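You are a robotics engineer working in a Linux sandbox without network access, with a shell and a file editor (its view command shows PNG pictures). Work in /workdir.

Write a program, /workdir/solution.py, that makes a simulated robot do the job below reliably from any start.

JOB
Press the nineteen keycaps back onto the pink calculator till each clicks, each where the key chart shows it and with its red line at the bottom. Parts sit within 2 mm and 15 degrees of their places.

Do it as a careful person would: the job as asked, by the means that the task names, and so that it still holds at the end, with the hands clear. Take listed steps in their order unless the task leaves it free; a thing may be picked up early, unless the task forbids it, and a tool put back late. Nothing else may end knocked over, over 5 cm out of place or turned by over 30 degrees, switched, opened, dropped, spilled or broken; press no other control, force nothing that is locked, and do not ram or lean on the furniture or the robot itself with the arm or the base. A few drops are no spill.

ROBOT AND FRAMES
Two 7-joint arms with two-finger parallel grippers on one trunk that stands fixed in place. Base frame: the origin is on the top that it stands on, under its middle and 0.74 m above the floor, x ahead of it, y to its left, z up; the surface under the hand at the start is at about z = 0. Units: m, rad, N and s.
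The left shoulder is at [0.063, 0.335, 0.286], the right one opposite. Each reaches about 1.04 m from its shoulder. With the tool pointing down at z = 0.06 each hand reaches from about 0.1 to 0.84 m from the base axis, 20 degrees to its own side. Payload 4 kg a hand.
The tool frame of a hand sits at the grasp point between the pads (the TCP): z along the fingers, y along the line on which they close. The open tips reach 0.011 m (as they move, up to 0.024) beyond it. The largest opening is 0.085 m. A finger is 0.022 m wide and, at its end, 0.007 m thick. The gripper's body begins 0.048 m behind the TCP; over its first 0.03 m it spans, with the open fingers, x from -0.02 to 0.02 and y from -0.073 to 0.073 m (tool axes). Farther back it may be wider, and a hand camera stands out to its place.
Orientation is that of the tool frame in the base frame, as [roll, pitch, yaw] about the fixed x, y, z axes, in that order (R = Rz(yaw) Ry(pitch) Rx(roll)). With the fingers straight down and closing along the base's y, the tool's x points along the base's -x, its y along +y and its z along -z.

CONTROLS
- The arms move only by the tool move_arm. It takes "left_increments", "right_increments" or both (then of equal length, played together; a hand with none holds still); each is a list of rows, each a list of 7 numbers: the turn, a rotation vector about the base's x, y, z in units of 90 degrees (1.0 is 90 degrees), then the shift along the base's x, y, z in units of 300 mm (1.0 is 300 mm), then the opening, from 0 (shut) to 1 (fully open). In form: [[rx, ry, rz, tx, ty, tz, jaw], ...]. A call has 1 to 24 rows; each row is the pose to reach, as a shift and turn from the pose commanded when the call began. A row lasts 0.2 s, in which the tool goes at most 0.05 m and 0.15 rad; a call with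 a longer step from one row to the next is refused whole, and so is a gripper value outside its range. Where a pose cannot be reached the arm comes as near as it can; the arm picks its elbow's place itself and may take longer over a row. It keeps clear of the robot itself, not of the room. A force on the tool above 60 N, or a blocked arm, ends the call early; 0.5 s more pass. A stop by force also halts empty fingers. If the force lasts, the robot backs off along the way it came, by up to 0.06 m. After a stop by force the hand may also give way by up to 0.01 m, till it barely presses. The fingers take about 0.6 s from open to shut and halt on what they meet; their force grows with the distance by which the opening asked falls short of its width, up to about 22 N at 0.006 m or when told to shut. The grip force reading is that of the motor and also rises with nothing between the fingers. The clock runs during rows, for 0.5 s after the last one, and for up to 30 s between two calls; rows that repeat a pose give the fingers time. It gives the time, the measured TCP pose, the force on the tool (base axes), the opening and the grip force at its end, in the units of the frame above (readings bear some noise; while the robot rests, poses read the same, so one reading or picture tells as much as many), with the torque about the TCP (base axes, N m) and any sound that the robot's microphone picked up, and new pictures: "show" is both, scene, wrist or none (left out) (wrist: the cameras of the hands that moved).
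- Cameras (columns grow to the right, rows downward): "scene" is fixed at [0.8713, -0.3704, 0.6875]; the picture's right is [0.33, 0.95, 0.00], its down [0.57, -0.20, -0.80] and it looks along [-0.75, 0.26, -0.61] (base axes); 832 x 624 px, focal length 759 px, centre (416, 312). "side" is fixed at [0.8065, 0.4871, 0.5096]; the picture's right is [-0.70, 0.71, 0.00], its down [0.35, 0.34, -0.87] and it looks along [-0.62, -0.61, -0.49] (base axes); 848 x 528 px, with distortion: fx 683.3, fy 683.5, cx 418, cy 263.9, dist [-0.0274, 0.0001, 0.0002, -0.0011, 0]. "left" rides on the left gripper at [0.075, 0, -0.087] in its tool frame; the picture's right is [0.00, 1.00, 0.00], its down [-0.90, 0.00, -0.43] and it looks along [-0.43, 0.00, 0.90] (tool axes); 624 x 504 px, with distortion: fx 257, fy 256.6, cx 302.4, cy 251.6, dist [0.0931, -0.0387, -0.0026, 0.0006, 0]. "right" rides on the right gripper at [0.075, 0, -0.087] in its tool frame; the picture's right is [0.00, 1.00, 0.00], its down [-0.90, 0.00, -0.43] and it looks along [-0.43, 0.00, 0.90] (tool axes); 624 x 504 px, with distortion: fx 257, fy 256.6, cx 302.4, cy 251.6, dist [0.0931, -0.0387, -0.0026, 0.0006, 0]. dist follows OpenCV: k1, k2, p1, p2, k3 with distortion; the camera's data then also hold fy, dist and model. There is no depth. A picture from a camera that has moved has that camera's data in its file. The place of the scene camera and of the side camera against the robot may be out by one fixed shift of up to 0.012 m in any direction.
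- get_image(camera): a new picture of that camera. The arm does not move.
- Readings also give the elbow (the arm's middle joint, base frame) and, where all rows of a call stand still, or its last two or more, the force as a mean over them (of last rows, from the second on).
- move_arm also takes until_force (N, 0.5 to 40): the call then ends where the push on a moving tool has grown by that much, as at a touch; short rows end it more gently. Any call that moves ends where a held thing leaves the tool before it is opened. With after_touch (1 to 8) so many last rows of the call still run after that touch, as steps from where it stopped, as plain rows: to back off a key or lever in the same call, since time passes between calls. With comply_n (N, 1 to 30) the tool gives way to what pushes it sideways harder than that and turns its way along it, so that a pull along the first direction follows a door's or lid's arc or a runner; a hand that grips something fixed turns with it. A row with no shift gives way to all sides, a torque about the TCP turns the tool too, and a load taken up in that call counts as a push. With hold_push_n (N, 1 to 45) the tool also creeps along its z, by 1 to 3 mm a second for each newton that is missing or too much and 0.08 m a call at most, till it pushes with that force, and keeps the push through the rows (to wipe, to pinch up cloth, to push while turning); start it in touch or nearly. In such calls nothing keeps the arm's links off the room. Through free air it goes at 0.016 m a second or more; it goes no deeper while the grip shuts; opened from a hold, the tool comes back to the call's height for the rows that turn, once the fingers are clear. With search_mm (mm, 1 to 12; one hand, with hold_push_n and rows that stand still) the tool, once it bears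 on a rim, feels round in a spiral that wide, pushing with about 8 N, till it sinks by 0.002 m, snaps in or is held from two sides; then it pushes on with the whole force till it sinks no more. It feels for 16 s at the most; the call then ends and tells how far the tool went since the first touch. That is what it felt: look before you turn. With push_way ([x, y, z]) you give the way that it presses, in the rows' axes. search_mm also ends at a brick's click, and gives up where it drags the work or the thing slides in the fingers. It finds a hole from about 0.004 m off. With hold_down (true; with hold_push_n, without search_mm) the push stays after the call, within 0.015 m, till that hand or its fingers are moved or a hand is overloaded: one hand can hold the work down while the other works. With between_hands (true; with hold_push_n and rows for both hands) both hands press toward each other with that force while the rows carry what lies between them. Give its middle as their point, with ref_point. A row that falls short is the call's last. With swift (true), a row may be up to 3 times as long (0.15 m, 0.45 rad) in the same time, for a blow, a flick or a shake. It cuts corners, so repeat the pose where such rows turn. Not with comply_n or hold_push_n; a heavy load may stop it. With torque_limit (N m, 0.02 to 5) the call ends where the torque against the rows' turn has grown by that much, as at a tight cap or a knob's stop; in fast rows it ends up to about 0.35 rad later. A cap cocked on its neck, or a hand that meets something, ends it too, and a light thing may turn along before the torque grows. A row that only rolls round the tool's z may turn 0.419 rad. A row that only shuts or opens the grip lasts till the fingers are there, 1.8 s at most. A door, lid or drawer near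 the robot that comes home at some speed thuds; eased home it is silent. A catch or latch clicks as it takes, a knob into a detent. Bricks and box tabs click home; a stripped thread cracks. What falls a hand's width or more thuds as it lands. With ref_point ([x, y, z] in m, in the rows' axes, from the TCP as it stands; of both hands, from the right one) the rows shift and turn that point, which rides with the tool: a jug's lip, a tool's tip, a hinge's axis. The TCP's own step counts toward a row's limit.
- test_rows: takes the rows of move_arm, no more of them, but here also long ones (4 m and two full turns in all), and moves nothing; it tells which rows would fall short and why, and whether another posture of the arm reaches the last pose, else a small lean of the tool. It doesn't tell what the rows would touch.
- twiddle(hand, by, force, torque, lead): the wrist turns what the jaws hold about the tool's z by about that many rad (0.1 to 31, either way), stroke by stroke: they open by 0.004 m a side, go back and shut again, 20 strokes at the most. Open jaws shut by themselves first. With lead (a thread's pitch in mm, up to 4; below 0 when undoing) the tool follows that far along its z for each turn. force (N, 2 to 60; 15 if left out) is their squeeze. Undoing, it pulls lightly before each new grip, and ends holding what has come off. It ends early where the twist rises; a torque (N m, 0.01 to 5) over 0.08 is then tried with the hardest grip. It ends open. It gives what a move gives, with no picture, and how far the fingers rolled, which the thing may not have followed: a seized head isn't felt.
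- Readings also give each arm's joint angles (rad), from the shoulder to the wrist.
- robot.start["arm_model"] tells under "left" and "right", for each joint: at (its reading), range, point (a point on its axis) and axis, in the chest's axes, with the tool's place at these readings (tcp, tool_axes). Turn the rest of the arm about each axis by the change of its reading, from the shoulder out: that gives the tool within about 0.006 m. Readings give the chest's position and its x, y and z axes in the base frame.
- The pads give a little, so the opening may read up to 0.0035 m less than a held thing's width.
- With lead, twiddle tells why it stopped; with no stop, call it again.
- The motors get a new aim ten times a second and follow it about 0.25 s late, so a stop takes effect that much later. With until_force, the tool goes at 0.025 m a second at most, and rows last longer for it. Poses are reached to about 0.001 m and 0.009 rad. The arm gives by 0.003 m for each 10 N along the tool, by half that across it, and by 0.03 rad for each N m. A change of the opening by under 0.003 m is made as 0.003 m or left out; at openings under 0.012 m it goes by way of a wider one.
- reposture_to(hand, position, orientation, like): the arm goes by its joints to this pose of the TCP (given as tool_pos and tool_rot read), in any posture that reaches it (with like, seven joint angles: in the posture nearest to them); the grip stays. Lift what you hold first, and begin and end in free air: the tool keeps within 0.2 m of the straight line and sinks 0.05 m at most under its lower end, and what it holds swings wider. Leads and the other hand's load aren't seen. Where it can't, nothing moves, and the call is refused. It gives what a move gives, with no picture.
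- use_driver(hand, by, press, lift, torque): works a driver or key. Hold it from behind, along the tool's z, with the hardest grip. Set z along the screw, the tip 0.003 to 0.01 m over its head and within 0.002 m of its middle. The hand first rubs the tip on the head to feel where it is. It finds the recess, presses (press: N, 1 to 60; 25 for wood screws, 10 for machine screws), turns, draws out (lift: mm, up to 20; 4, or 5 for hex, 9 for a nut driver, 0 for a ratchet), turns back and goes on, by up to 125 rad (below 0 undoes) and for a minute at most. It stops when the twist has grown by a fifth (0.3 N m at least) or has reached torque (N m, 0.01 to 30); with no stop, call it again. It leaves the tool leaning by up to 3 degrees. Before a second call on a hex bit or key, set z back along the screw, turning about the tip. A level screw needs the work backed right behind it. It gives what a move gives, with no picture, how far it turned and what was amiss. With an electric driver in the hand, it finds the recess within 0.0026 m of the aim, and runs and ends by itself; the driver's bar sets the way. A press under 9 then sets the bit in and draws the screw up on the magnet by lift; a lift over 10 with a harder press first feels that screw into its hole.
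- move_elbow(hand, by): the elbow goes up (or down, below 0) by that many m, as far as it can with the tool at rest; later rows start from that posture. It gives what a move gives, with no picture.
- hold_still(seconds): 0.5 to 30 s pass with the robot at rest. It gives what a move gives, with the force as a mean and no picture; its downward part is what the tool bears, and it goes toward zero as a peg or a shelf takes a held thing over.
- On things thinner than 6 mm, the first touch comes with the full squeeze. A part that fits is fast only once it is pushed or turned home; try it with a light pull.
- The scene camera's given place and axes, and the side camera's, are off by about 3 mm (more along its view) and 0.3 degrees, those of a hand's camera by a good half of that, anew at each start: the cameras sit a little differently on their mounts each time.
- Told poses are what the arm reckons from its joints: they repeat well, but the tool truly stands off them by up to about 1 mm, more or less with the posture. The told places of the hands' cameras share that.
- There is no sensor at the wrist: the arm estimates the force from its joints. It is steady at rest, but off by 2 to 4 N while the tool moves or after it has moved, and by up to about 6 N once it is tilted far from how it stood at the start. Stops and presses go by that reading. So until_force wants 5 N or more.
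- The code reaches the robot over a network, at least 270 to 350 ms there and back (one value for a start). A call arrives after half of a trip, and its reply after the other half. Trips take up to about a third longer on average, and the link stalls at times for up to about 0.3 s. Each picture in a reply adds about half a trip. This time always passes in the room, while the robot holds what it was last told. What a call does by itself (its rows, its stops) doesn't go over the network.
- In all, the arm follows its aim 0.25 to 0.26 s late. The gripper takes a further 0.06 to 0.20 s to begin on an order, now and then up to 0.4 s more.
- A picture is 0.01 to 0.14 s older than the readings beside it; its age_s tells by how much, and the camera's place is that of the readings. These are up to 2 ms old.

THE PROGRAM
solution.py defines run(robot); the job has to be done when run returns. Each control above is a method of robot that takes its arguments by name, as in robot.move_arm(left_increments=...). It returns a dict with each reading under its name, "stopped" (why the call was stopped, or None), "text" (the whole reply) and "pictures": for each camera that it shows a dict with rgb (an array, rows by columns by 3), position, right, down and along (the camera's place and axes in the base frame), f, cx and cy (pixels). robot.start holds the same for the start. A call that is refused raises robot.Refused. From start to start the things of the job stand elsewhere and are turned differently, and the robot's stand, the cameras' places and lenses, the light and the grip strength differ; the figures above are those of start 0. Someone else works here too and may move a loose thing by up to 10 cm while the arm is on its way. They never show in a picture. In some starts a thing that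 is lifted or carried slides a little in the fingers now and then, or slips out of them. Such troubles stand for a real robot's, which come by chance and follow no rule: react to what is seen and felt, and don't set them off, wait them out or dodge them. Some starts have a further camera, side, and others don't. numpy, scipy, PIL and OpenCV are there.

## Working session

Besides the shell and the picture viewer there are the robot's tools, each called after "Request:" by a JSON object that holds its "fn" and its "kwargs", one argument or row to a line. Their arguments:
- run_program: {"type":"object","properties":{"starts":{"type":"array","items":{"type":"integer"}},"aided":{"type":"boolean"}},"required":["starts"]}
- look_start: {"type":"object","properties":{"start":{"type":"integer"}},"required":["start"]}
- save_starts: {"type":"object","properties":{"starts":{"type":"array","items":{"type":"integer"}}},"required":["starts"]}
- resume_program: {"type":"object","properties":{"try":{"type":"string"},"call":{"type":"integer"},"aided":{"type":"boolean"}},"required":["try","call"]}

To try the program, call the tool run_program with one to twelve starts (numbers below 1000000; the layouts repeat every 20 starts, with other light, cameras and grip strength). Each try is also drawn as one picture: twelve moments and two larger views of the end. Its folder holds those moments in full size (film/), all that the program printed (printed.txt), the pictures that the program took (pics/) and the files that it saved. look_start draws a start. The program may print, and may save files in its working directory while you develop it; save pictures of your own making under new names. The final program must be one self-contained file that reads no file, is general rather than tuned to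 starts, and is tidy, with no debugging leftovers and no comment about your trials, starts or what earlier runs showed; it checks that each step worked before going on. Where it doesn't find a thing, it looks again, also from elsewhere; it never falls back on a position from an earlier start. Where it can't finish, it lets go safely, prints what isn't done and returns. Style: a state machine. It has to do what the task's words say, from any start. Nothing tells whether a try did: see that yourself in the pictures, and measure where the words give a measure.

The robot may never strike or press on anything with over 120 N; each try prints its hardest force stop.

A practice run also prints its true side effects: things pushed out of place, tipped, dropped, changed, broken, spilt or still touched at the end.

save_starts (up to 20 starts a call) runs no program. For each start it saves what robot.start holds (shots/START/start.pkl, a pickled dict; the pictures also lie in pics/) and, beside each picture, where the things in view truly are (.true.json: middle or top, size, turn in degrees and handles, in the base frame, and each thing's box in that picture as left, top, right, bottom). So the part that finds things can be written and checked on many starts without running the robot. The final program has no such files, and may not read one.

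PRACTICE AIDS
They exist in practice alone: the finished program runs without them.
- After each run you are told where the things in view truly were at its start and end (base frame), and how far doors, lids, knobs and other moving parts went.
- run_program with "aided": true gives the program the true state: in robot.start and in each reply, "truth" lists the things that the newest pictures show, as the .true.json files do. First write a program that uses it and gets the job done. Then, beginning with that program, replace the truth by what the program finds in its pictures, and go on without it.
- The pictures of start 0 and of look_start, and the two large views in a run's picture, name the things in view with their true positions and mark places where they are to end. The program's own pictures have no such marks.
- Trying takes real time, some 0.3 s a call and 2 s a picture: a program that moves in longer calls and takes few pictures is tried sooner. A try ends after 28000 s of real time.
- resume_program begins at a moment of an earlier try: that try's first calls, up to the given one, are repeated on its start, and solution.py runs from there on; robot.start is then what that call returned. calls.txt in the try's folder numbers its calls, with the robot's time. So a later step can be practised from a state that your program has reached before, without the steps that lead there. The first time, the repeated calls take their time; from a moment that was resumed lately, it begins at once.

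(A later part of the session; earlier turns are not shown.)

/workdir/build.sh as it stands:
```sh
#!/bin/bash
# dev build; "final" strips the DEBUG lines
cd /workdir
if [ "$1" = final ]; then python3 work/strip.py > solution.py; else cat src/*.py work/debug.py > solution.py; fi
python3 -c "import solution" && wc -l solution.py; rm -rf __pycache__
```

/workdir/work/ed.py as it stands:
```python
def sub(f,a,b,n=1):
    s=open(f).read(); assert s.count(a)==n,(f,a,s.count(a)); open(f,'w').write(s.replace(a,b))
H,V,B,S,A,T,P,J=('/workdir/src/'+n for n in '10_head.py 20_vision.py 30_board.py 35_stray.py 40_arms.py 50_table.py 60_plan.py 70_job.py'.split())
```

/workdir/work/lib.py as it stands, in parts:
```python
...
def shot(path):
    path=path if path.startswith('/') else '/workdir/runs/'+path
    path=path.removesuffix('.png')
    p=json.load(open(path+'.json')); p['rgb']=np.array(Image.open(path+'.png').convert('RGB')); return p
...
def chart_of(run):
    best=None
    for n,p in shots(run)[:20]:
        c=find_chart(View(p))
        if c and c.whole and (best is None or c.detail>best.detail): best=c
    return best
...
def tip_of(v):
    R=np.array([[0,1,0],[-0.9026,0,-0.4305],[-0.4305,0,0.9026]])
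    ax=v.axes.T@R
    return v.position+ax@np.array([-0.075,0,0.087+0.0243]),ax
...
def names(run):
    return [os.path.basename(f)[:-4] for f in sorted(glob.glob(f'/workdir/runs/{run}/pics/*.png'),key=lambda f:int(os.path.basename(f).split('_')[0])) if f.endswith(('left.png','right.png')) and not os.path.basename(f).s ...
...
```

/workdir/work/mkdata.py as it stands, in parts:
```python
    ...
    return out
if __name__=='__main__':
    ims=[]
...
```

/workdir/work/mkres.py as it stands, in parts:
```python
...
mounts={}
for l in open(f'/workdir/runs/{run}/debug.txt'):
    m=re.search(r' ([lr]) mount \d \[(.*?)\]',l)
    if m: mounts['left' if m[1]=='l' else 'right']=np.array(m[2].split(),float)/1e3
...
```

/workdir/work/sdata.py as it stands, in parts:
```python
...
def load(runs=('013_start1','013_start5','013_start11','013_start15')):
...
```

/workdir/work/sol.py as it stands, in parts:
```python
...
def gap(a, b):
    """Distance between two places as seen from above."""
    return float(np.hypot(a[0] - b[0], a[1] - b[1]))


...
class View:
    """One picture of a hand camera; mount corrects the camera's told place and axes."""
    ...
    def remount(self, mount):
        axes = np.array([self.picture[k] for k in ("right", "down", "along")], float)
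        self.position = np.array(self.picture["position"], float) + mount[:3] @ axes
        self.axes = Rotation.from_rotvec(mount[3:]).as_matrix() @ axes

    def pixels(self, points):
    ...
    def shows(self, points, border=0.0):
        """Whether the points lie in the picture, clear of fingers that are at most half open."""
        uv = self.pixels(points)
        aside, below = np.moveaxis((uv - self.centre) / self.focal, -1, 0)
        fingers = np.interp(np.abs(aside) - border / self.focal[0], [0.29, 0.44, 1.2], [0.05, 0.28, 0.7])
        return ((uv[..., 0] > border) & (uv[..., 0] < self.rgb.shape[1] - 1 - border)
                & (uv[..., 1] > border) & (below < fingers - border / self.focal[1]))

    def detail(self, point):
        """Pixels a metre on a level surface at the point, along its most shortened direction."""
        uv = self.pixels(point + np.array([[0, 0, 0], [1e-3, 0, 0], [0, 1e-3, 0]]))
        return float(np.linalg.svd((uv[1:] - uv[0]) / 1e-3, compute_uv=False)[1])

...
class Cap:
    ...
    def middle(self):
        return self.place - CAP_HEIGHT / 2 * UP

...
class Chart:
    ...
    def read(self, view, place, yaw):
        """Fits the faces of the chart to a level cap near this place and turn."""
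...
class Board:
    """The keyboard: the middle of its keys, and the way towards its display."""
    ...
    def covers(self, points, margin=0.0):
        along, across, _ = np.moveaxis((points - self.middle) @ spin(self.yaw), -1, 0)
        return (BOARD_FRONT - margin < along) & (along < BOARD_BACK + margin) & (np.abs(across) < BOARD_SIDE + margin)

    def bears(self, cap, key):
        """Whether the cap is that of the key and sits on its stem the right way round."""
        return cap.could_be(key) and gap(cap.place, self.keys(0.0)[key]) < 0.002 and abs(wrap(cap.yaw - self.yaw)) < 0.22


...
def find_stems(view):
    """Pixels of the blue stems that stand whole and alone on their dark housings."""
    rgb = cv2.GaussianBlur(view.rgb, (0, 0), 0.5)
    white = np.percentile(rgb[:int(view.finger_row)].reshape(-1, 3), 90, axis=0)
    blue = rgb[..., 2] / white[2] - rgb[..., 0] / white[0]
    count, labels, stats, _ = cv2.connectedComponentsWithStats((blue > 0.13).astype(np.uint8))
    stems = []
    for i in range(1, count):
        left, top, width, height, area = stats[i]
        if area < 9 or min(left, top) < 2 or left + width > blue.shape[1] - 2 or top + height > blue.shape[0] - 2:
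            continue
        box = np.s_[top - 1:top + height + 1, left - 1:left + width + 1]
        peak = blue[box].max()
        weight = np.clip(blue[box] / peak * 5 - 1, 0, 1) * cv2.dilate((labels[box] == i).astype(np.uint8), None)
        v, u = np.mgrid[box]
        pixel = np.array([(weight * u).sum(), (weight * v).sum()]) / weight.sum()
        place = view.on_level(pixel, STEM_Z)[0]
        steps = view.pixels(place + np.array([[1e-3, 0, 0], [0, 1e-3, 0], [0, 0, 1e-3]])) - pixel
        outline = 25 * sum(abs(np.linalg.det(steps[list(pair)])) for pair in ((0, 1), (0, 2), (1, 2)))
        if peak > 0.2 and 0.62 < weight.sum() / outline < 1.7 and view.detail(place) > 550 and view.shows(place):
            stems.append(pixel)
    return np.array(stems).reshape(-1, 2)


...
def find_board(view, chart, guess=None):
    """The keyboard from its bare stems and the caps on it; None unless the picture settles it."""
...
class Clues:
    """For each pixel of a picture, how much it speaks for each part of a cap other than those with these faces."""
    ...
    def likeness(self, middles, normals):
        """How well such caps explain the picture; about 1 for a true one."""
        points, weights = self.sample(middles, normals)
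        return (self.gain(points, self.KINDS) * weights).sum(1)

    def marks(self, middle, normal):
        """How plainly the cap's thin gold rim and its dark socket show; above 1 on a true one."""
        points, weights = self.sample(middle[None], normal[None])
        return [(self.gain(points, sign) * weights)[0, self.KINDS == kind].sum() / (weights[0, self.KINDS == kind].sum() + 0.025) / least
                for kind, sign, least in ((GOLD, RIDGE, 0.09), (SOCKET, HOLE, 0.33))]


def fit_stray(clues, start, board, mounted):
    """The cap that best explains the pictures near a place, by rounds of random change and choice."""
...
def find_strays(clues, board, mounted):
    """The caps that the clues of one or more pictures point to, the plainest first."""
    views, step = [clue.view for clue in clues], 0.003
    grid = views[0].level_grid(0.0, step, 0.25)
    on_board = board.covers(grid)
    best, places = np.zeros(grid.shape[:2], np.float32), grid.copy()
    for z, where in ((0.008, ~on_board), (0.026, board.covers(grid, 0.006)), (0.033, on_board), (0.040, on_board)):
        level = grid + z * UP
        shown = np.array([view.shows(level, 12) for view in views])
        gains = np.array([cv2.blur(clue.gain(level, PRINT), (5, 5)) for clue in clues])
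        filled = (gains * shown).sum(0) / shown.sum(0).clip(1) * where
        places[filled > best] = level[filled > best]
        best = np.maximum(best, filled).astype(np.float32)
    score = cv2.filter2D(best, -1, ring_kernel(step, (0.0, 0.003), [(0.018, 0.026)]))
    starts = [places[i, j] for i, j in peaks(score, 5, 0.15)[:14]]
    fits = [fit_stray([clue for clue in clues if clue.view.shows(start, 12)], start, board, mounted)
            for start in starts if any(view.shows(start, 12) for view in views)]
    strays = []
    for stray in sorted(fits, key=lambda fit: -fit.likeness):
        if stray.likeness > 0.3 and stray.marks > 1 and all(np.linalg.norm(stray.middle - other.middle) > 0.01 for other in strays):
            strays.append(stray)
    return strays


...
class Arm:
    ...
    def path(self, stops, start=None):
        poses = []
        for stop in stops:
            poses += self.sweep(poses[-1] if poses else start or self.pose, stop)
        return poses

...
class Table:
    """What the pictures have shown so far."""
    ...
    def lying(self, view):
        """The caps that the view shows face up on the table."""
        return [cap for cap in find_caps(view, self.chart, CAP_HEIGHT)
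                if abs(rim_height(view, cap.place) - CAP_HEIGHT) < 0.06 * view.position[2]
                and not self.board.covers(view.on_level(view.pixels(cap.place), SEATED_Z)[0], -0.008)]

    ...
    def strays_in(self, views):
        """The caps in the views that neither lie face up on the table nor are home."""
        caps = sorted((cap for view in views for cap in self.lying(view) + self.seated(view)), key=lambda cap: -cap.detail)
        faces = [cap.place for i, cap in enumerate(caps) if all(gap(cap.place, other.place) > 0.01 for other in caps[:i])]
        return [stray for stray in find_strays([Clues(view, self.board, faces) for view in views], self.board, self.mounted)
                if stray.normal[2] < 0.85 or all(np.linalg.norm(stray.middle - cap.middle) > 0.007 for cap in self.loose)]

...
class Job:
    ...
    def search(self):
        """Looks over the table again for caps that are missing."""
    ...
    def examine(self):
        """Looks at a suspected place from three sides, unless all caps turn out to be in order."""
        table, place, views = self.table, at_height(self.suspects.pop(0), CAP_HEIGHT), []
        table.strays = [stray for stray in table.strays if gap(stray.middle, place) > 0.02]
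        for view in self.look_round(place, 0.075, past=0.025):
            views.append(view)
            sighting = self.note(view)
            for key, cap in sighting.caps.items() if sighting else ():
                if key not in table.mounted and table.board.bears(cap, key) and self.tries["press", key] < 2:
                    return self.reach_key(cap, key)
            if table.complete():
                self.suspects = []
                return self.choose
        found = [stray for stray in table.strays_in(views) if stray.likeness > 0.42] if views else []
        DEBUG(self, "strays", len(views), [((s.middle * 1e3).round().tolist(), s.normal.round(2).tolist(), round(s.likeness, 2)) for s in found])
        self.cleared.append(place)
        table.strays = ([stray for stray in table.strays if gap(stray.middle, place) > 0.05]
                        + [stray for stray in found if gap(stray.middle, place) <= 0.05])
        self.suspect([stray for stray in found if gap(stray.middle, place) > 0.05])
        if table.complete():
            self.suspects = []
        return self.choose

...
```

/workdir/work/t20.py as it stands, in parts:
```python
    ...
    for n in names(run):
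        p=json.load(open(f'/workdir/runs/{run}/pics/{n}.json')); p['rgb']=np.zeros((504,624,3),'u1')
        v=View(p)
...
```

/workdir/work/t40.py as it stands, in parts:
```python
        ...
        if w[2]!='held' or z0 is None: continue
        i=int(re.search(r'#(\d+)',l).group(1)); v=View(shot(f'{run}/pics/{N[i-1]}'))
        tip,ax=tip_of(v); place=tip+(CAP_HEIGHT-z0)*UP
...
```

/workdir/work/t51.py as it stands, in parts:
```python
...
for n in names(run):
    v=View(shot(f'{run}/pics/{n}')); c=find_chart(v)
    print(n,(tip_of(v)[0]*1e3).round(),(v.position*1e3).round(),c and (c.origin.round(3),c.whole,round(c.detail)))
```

View /workdir/work/a.png

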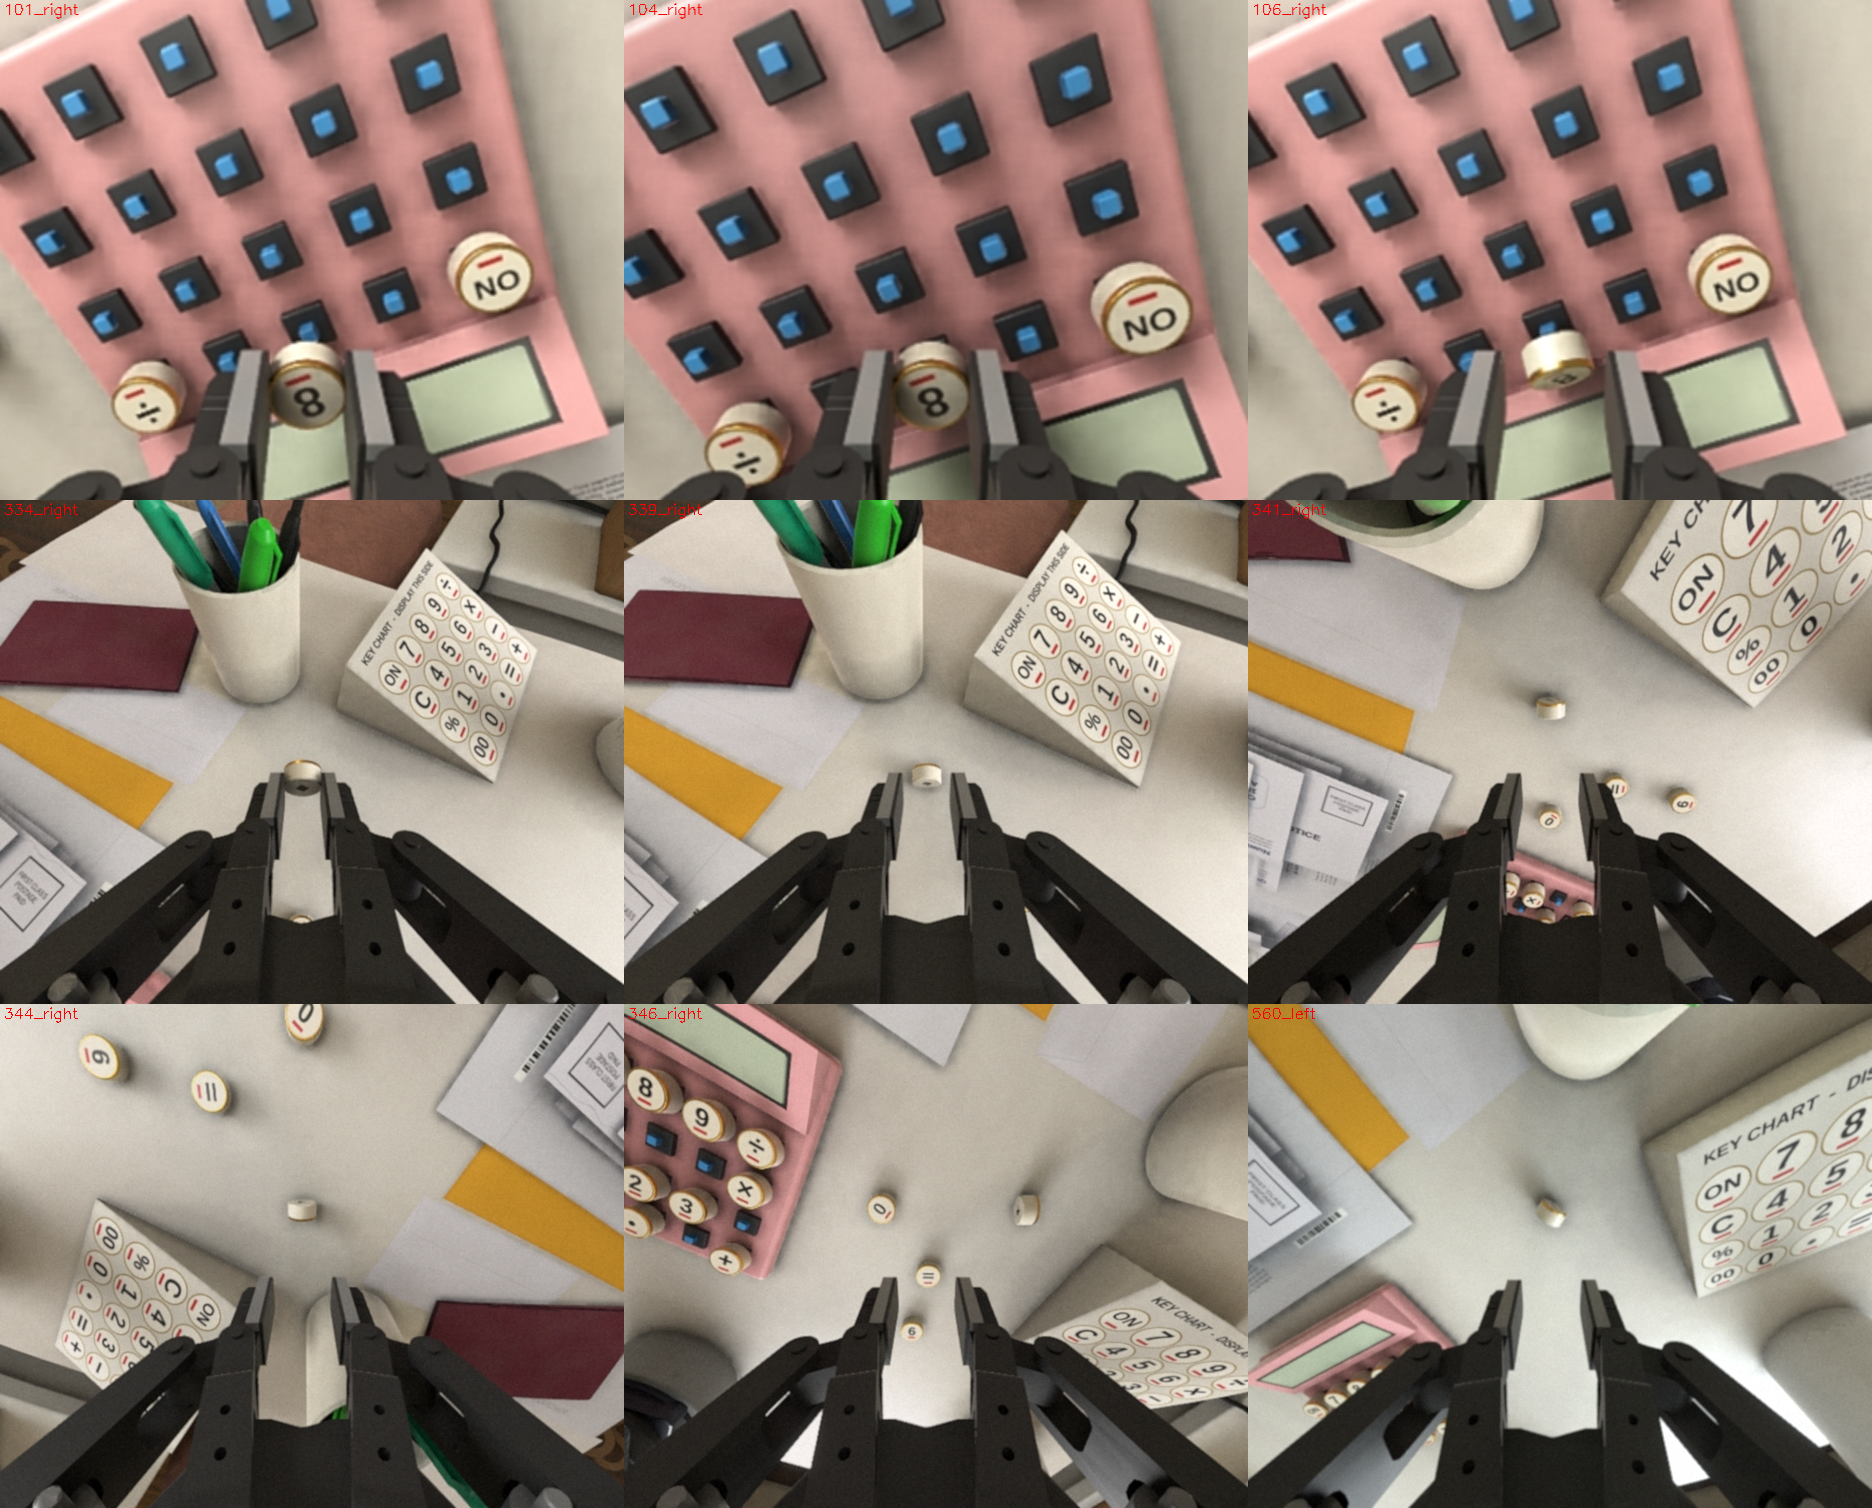

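```bash
cd /workdir/work; cat > t52.py <<'E'
from lib import *
import re
def mounts(run):
    out={'left':np.zeros(6),'right':np.zeros(6)}
    for l in open(f'/workdir/runs/{run}/debug.txt'):
        m=re.search(r' ([lr]) mount \d \[(.*?)\]',l)
        if m: out['left' if m[1]=='l' else 'right']=np.array(m[2].split(),float)/1e3
    return out
if __name__=='__main__':
    run=sys.argv[1]; idx=eval(sys.argv[2]); mid=np.array(eval(sys.argv[3]))/1e3; N=names(run); chart=chart_of(run); M=mounts(run)
    V=[View(shot(f'{run}/pics/{N[i-1]}'),M[N[i-1].split('_')[1]]) for i in idx]
    board=Board(np.array([0.2065,0.029,0]),0.); mounted=set()
    C=[Clues(v,board,[]) for v in V]
    st=fit_stray(C,mid,board,mounted); print(st)
    for c in C: print(c.likeness(st.middle[None],st.normal[None]),c.marks(st.middle,st.normal))
    ims=[]
    for v,c in zip(V,C):
        u,w=v.pixels(mid).astype(int); b=np.s_[w-30:w+30,u-30:u+30]
        row=[v.rgb[b][...,::-1]]+[np.repeat(((c.gains[b][...,k]+2)*64).clip(0,255)[...,None],3,2) for k in (0,1,2)]
        ims.append(np.hstack(row)); print(v.rgb[w-12:w+13:4,u].astype(int).tolist(),v.rgb[w+25,u])
    cv2.imwrite('a.png',cv2.resize(np.vstack(ims).astype('u1'),None,fx=4,fy=4,interpolation=0))
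E
python3 t52.py 028_start51 97,98,99 296,-186,10
```

```text
Stray(middle=array([ 0.29676473, -0.18557533,  0.01004417]), normal=array([ 0.57976421, -0.81474413,  0.00809117]), likeness=0.3749975899099701, marks=np.float64(1.4195043803134155))
[0.52889627] [np.float64(1.940285410659479), np.float64(0.0)]
[0.30431438] [np.float64(1.046053380547939), np.float64(0.24442441271316429)]
[0.2978503] [np.float64(1.272174349732829), np.float64(0.6497891440056467)]
[[89, 84, 77], [114, 109, 94], [148, 128, 93], [183, 165, 134], [190, 180, 158], [195, 184, 162], [190, 185, 167]] [195. 186. 174.]
[[134, 132, 122], [135, 127, 115], [191, 181, 162], [205, 194, 173], [200, 190, 169], [204, 192, 168], [120, 104, 81]] [168. 163. 153.]
[[142, 127, 105], [144, 130, 107], [148, 136, 112], [162, 150, 128], [189, 175, 153], [216, 205, 184], [232, 223, 206]] [176. 172. 159.]
```

View /workdir/work/a.png

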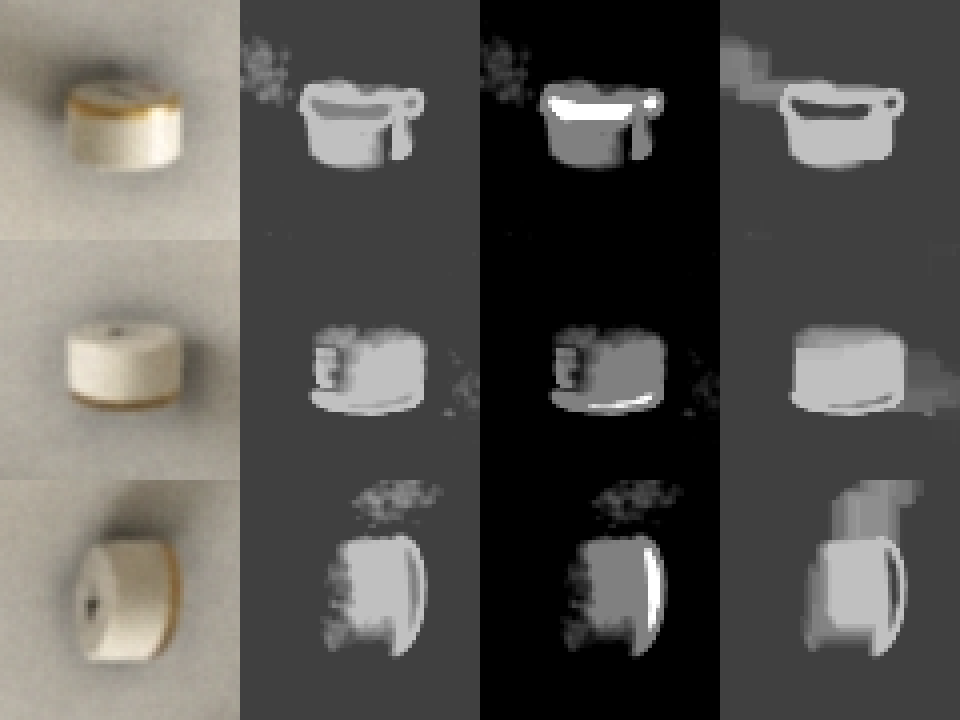

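```bash
cd /workdir/work; cat > t55.py <<'E'
# dataset of three-view examinations from plain runs
from t52 import *
D=[]
for p in sorted(glob.glob('/workdir/runs/01[467]_*')+glob.glob('/workdir/runs/02[48]_*')):
    run=os.path.basename(p)
    if not os.path.exists(p+'/debug.txt'): continue
    L=[l for l in open(p+'/debug.txt') if ' strays 3 ' in l and '| #' in l]
    if not L: continue
    N=names(run); chart=chart_of(run); M=mounts(run)
    view=lambda i: View(shot(f'{run}/pics/{N[i-1]}'),M[N[i-1].split('_')[1]])
    seen=[]
    for l in L[:14]:
        n=int(l.split('| #')[1].split()[0]); V=[view(i) for i in (n-2,n-1,n)]
        tip,ax=tip_of(V[0]); place=tip+0.025*ax[:,0]
        if sum(gap(place,q)<0.015 for q in seen)>=2: continue
        seen.append(place)
        board=None; mounted=set()
        for i in range(n,max(n-9,0),-1):
            s=find_board(view(i),chart,board)
            if s:
                board=board or s.board; mounted|={k for k,c in s.caps.items() if board.bears(c,k)}
        if board: D.append(dict(run=run,n=n,board=(board.middle,board.yaw),mounted=mounted,place=place))
    print(run,len(D),flush=True)
pickle.dump(D,open('exam.pkl','wb'))
E
time python3 t55.py | tail -20
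cat > t56.py <<'E'
from t52 import *
import sol
D=pickle.load(open('exam.pkl','rb')); CH={}; out=[]
src=open('sol.py').read().replace('stray.likeness > 0.3 and stray.marks > 1','stray.likeness > 0.15 and stray.marks > 0.7')
import types; m=types.ModuleType('v'); sys.modules['v']=m; exec(src,m.__dict__)
for k,e in list(enumerate(D))[int(sys.argv[2])::2]:
    run=e['run']; N=names(run); M=mounts(run)
    if run not in CH: CH[run]=chart_of(run)
    V=[View(shot(f'{run}/pics/{N[i-1]}'),M[N[i-1].split('_')[1]]) for i in range(e['n']-2,e['n']+1)]
    tb=m.Table.__new__(m.Table); tb.chart=CH[run]; tb.board=m.Board(*e['board']); tb.mounted=e['mounted']; tb.loose=[c for v in V for c in tb.lying(v)]
    for s in tb.strays_in(V):
        sh=[v for v in V if v.shows(s.middle,12)] or V
        v=max(sh,key=lambda v:v.detail(s.middle)); u,w=v.pixels(s.middle).astype(int)
        crop=cv2.getRectSubPix(v.rgb.astype('u1'),(64,64),(float(u),float(w)))
        out.append(dict(k=k,mid=s.middle,like=s.likeness,marks=s.marks,nv=len(sh),d=gap(s.middle,e['place']),on=bool(tb.board.covers(s.middle,0.012)),crop=crop))
pickle.dump(out,open(f'/tmp/cand_{sys.argv[1]}_{sys.argv[2]}.pkl','wb'))
E
(python3 t56.py a 0 & sleep 3; python3 t56.py a 1; wait); ls /tmp/cand*
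```

```text
014_start11 13
014_start15 27
014_start5 41
014_start6 51
016_start25 52
016_start32 53
017_start23 60
017_start34 64
017_start39 67
024_start34 68
024_start41 79
024_start42 81
028_start45 82
028_start48 84
028_start51 96
Still running in the background as job /tmp/bash_jobs.1000/49ecc6b3684d (pid 8037).
real	5m38.801s
user	5m1.689s
sys	0m11.304s
```

```bash
cd /workdir/work; cat > t57.py <<'E'
import pickle,sys,cv2,numpy as np
C=[c for i in (0,1) for c in pickle.load(open(f'/tmp/cand_{sys.argv[1]}_{i}.pkl','rb'))]
C=[c for c in C if eval(sys.argv[2])]; C.sort(key=lambda c:c['like']); print(len(C))
ims=[]
for c in C[:96]:
    im=cv2.resize(c['crop'][...,::-1],None,fx=2,fy=2); im=np.ascontiguousarray(im)
    cv2.putText(im,f"{c['like']:.2f} m{c['marks']:.1f} v{c['nv']}",(1,11),0,0.42,(0,0,255),1); cv2.putText(im,f"{c['k']} d{c['d']*1e3:.0f}",(1,124),0,0.42,(255,0,0),1); ims.append(im)
while len(ims)%12: ims.append(ims[0]*0)
cv2.imwrite('a.png',np.vstack([np.hstack(ims[i:i+12]) for i in range(0,len(ims),12)]))
E
python3 t57.py a "not c['on'] and c['like']<0.7 and c['d']<0.15"
```

```text
16
```

View /workdir/work/a.png

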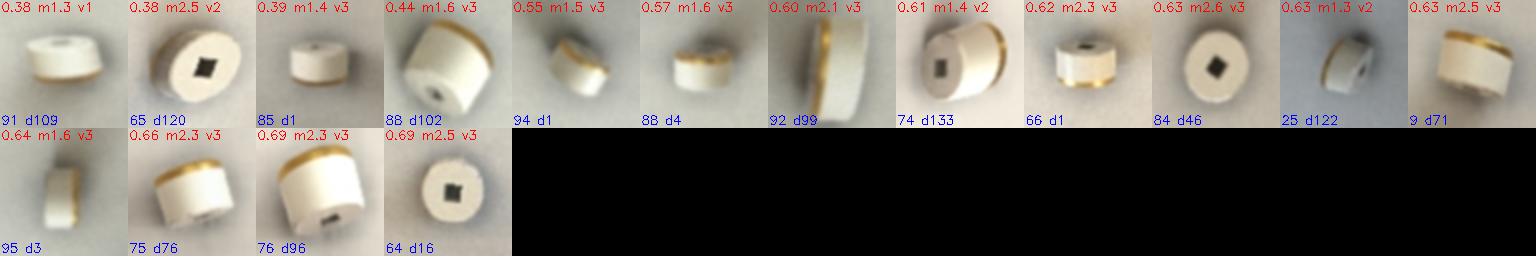

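```bash
cd /workdir/work; python3 t57.py a "not c['on'] and c['like']<0.7 and c['d']>=0.15"; cp a.png /tmp/1.png; python3 t57.py a "c['on'] and c['d']<0.05 and c['like']<0.9"; python3 -c "
import cv2,numpy as np
a,b=cv2.imread('/tmp/1.png'),cv2.imread('a.png'); cv2.imwrite('a.png',np.vstack([a,a[:20]*0,b]))"
```

```text
3
14
```

View /workdir/work/a.png

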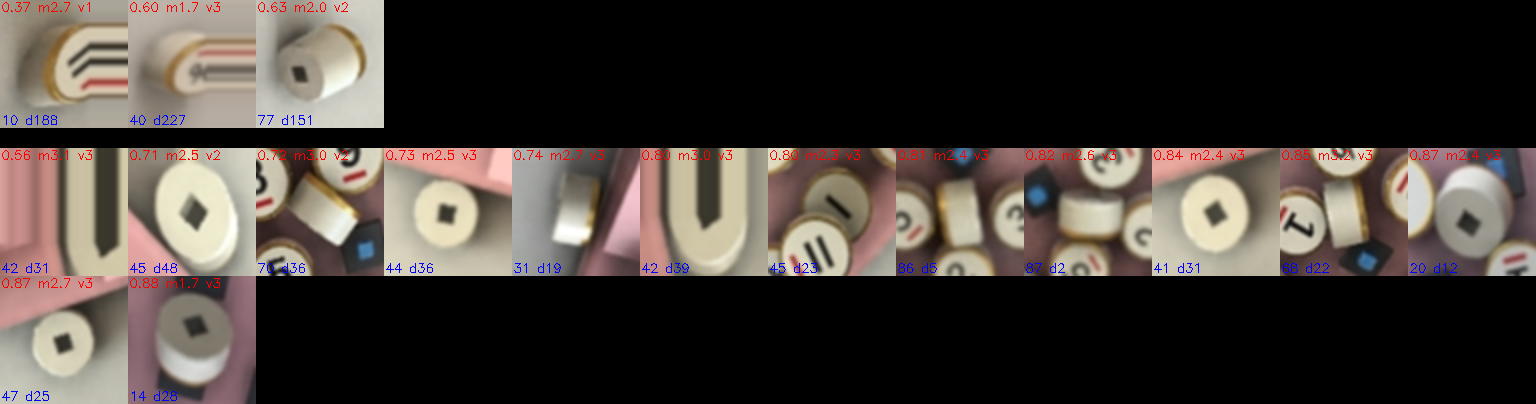

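```bash
cd /workdir/work; cat > t58.py <<'E'
from t52 import *
src=open('sol.py').read().replace('stray.likeness > 0.3 and stray.marks > 1','stray.likeness > 0.1 and stray.marks > 0.7')
import types; m=types.ModuleType('v'); sys.modules['v']=m; exec(src,m.__dict__)
D=pickle.load(open('exam.pkl','rb')); out=[]; cnt=0
for run in [['017_start23','024_start41','028_start51'],['017_start34','014_start5','014_start11']][int(sys.argv[2])]:
    e=[e for e in D if e['run']==run][-1]; N=names(run); M=mounts(run); chart=chart_of(run); seen=[]
    for n in N[12:]:
        p=json.load(open(f'/workdir/runs/{run}/pics/{n}.json'))
        if not 0.22<p['position'][2]<0.3 or any(gap(p['position'],q)<0.03 for q in seen) or len(seen)>=22: continue
        seen.append(p['position']); cnt+=1
        v=View(shot(f'{run}/pics/{n}'),M[n.split('_')[1]])
        tb=m.Table.__new__(m.Table); tb.chart=chart; tb.board=m.Board(*e['board']); tb.mounted=e['mounted']; tb.loose=tb.lying(v)
        for s in tb.strays_in([v]):
            u,w=v.pixels(s.middle).astype(int)
            out.append(dict(k=cnt,mid=s.middle,like=s.likeness,marks=s.marks,nv=1,d=gap(s.middle,v.position),on=bool(tb.board.covers(s.middle,0.012)),crop=cv2.getRectSubPix(v.rgb.astype('u1'),(64,64),(float(u),float(w)))))
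print(cnt,len(out))
pickle.dump(out,open(f'/tmp/cand_{sys.argv[1]}_{sys.argv[2]}.pkl','wb'))
E
(python3 t58.py b 0 & sleep 3; python3 t58.py b 1; wait); python3 t57.py b "not c['on'] and c['like']<0.7"
```

```text
40 50
57 137
8
```

View /workdir/work/a.png

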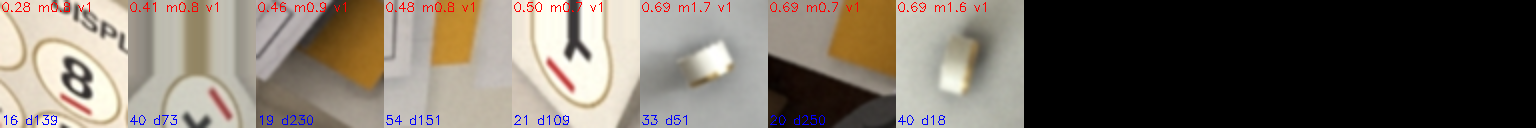

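```bash
cd /workdir/work; cat > e63.py <<'E'
from ed import *
sub(S,'stray.likeness > 0.3 and','stray.likeness > 0.15 and')
sub(J,'''found = [stray for stray in table.strays_in(views) if stray.likeness > 0.42] if views else []''','''found = table.strays_in(views) if views else []''')
sub(B,'''        peak = blue[box].max()
''','''        peak = blue[box][labels[box] == i].max()
''')
E
PYTHONPATH=. python3 e63.py; cd ..; ./build.sh
```

```text
1848 solution.py
```

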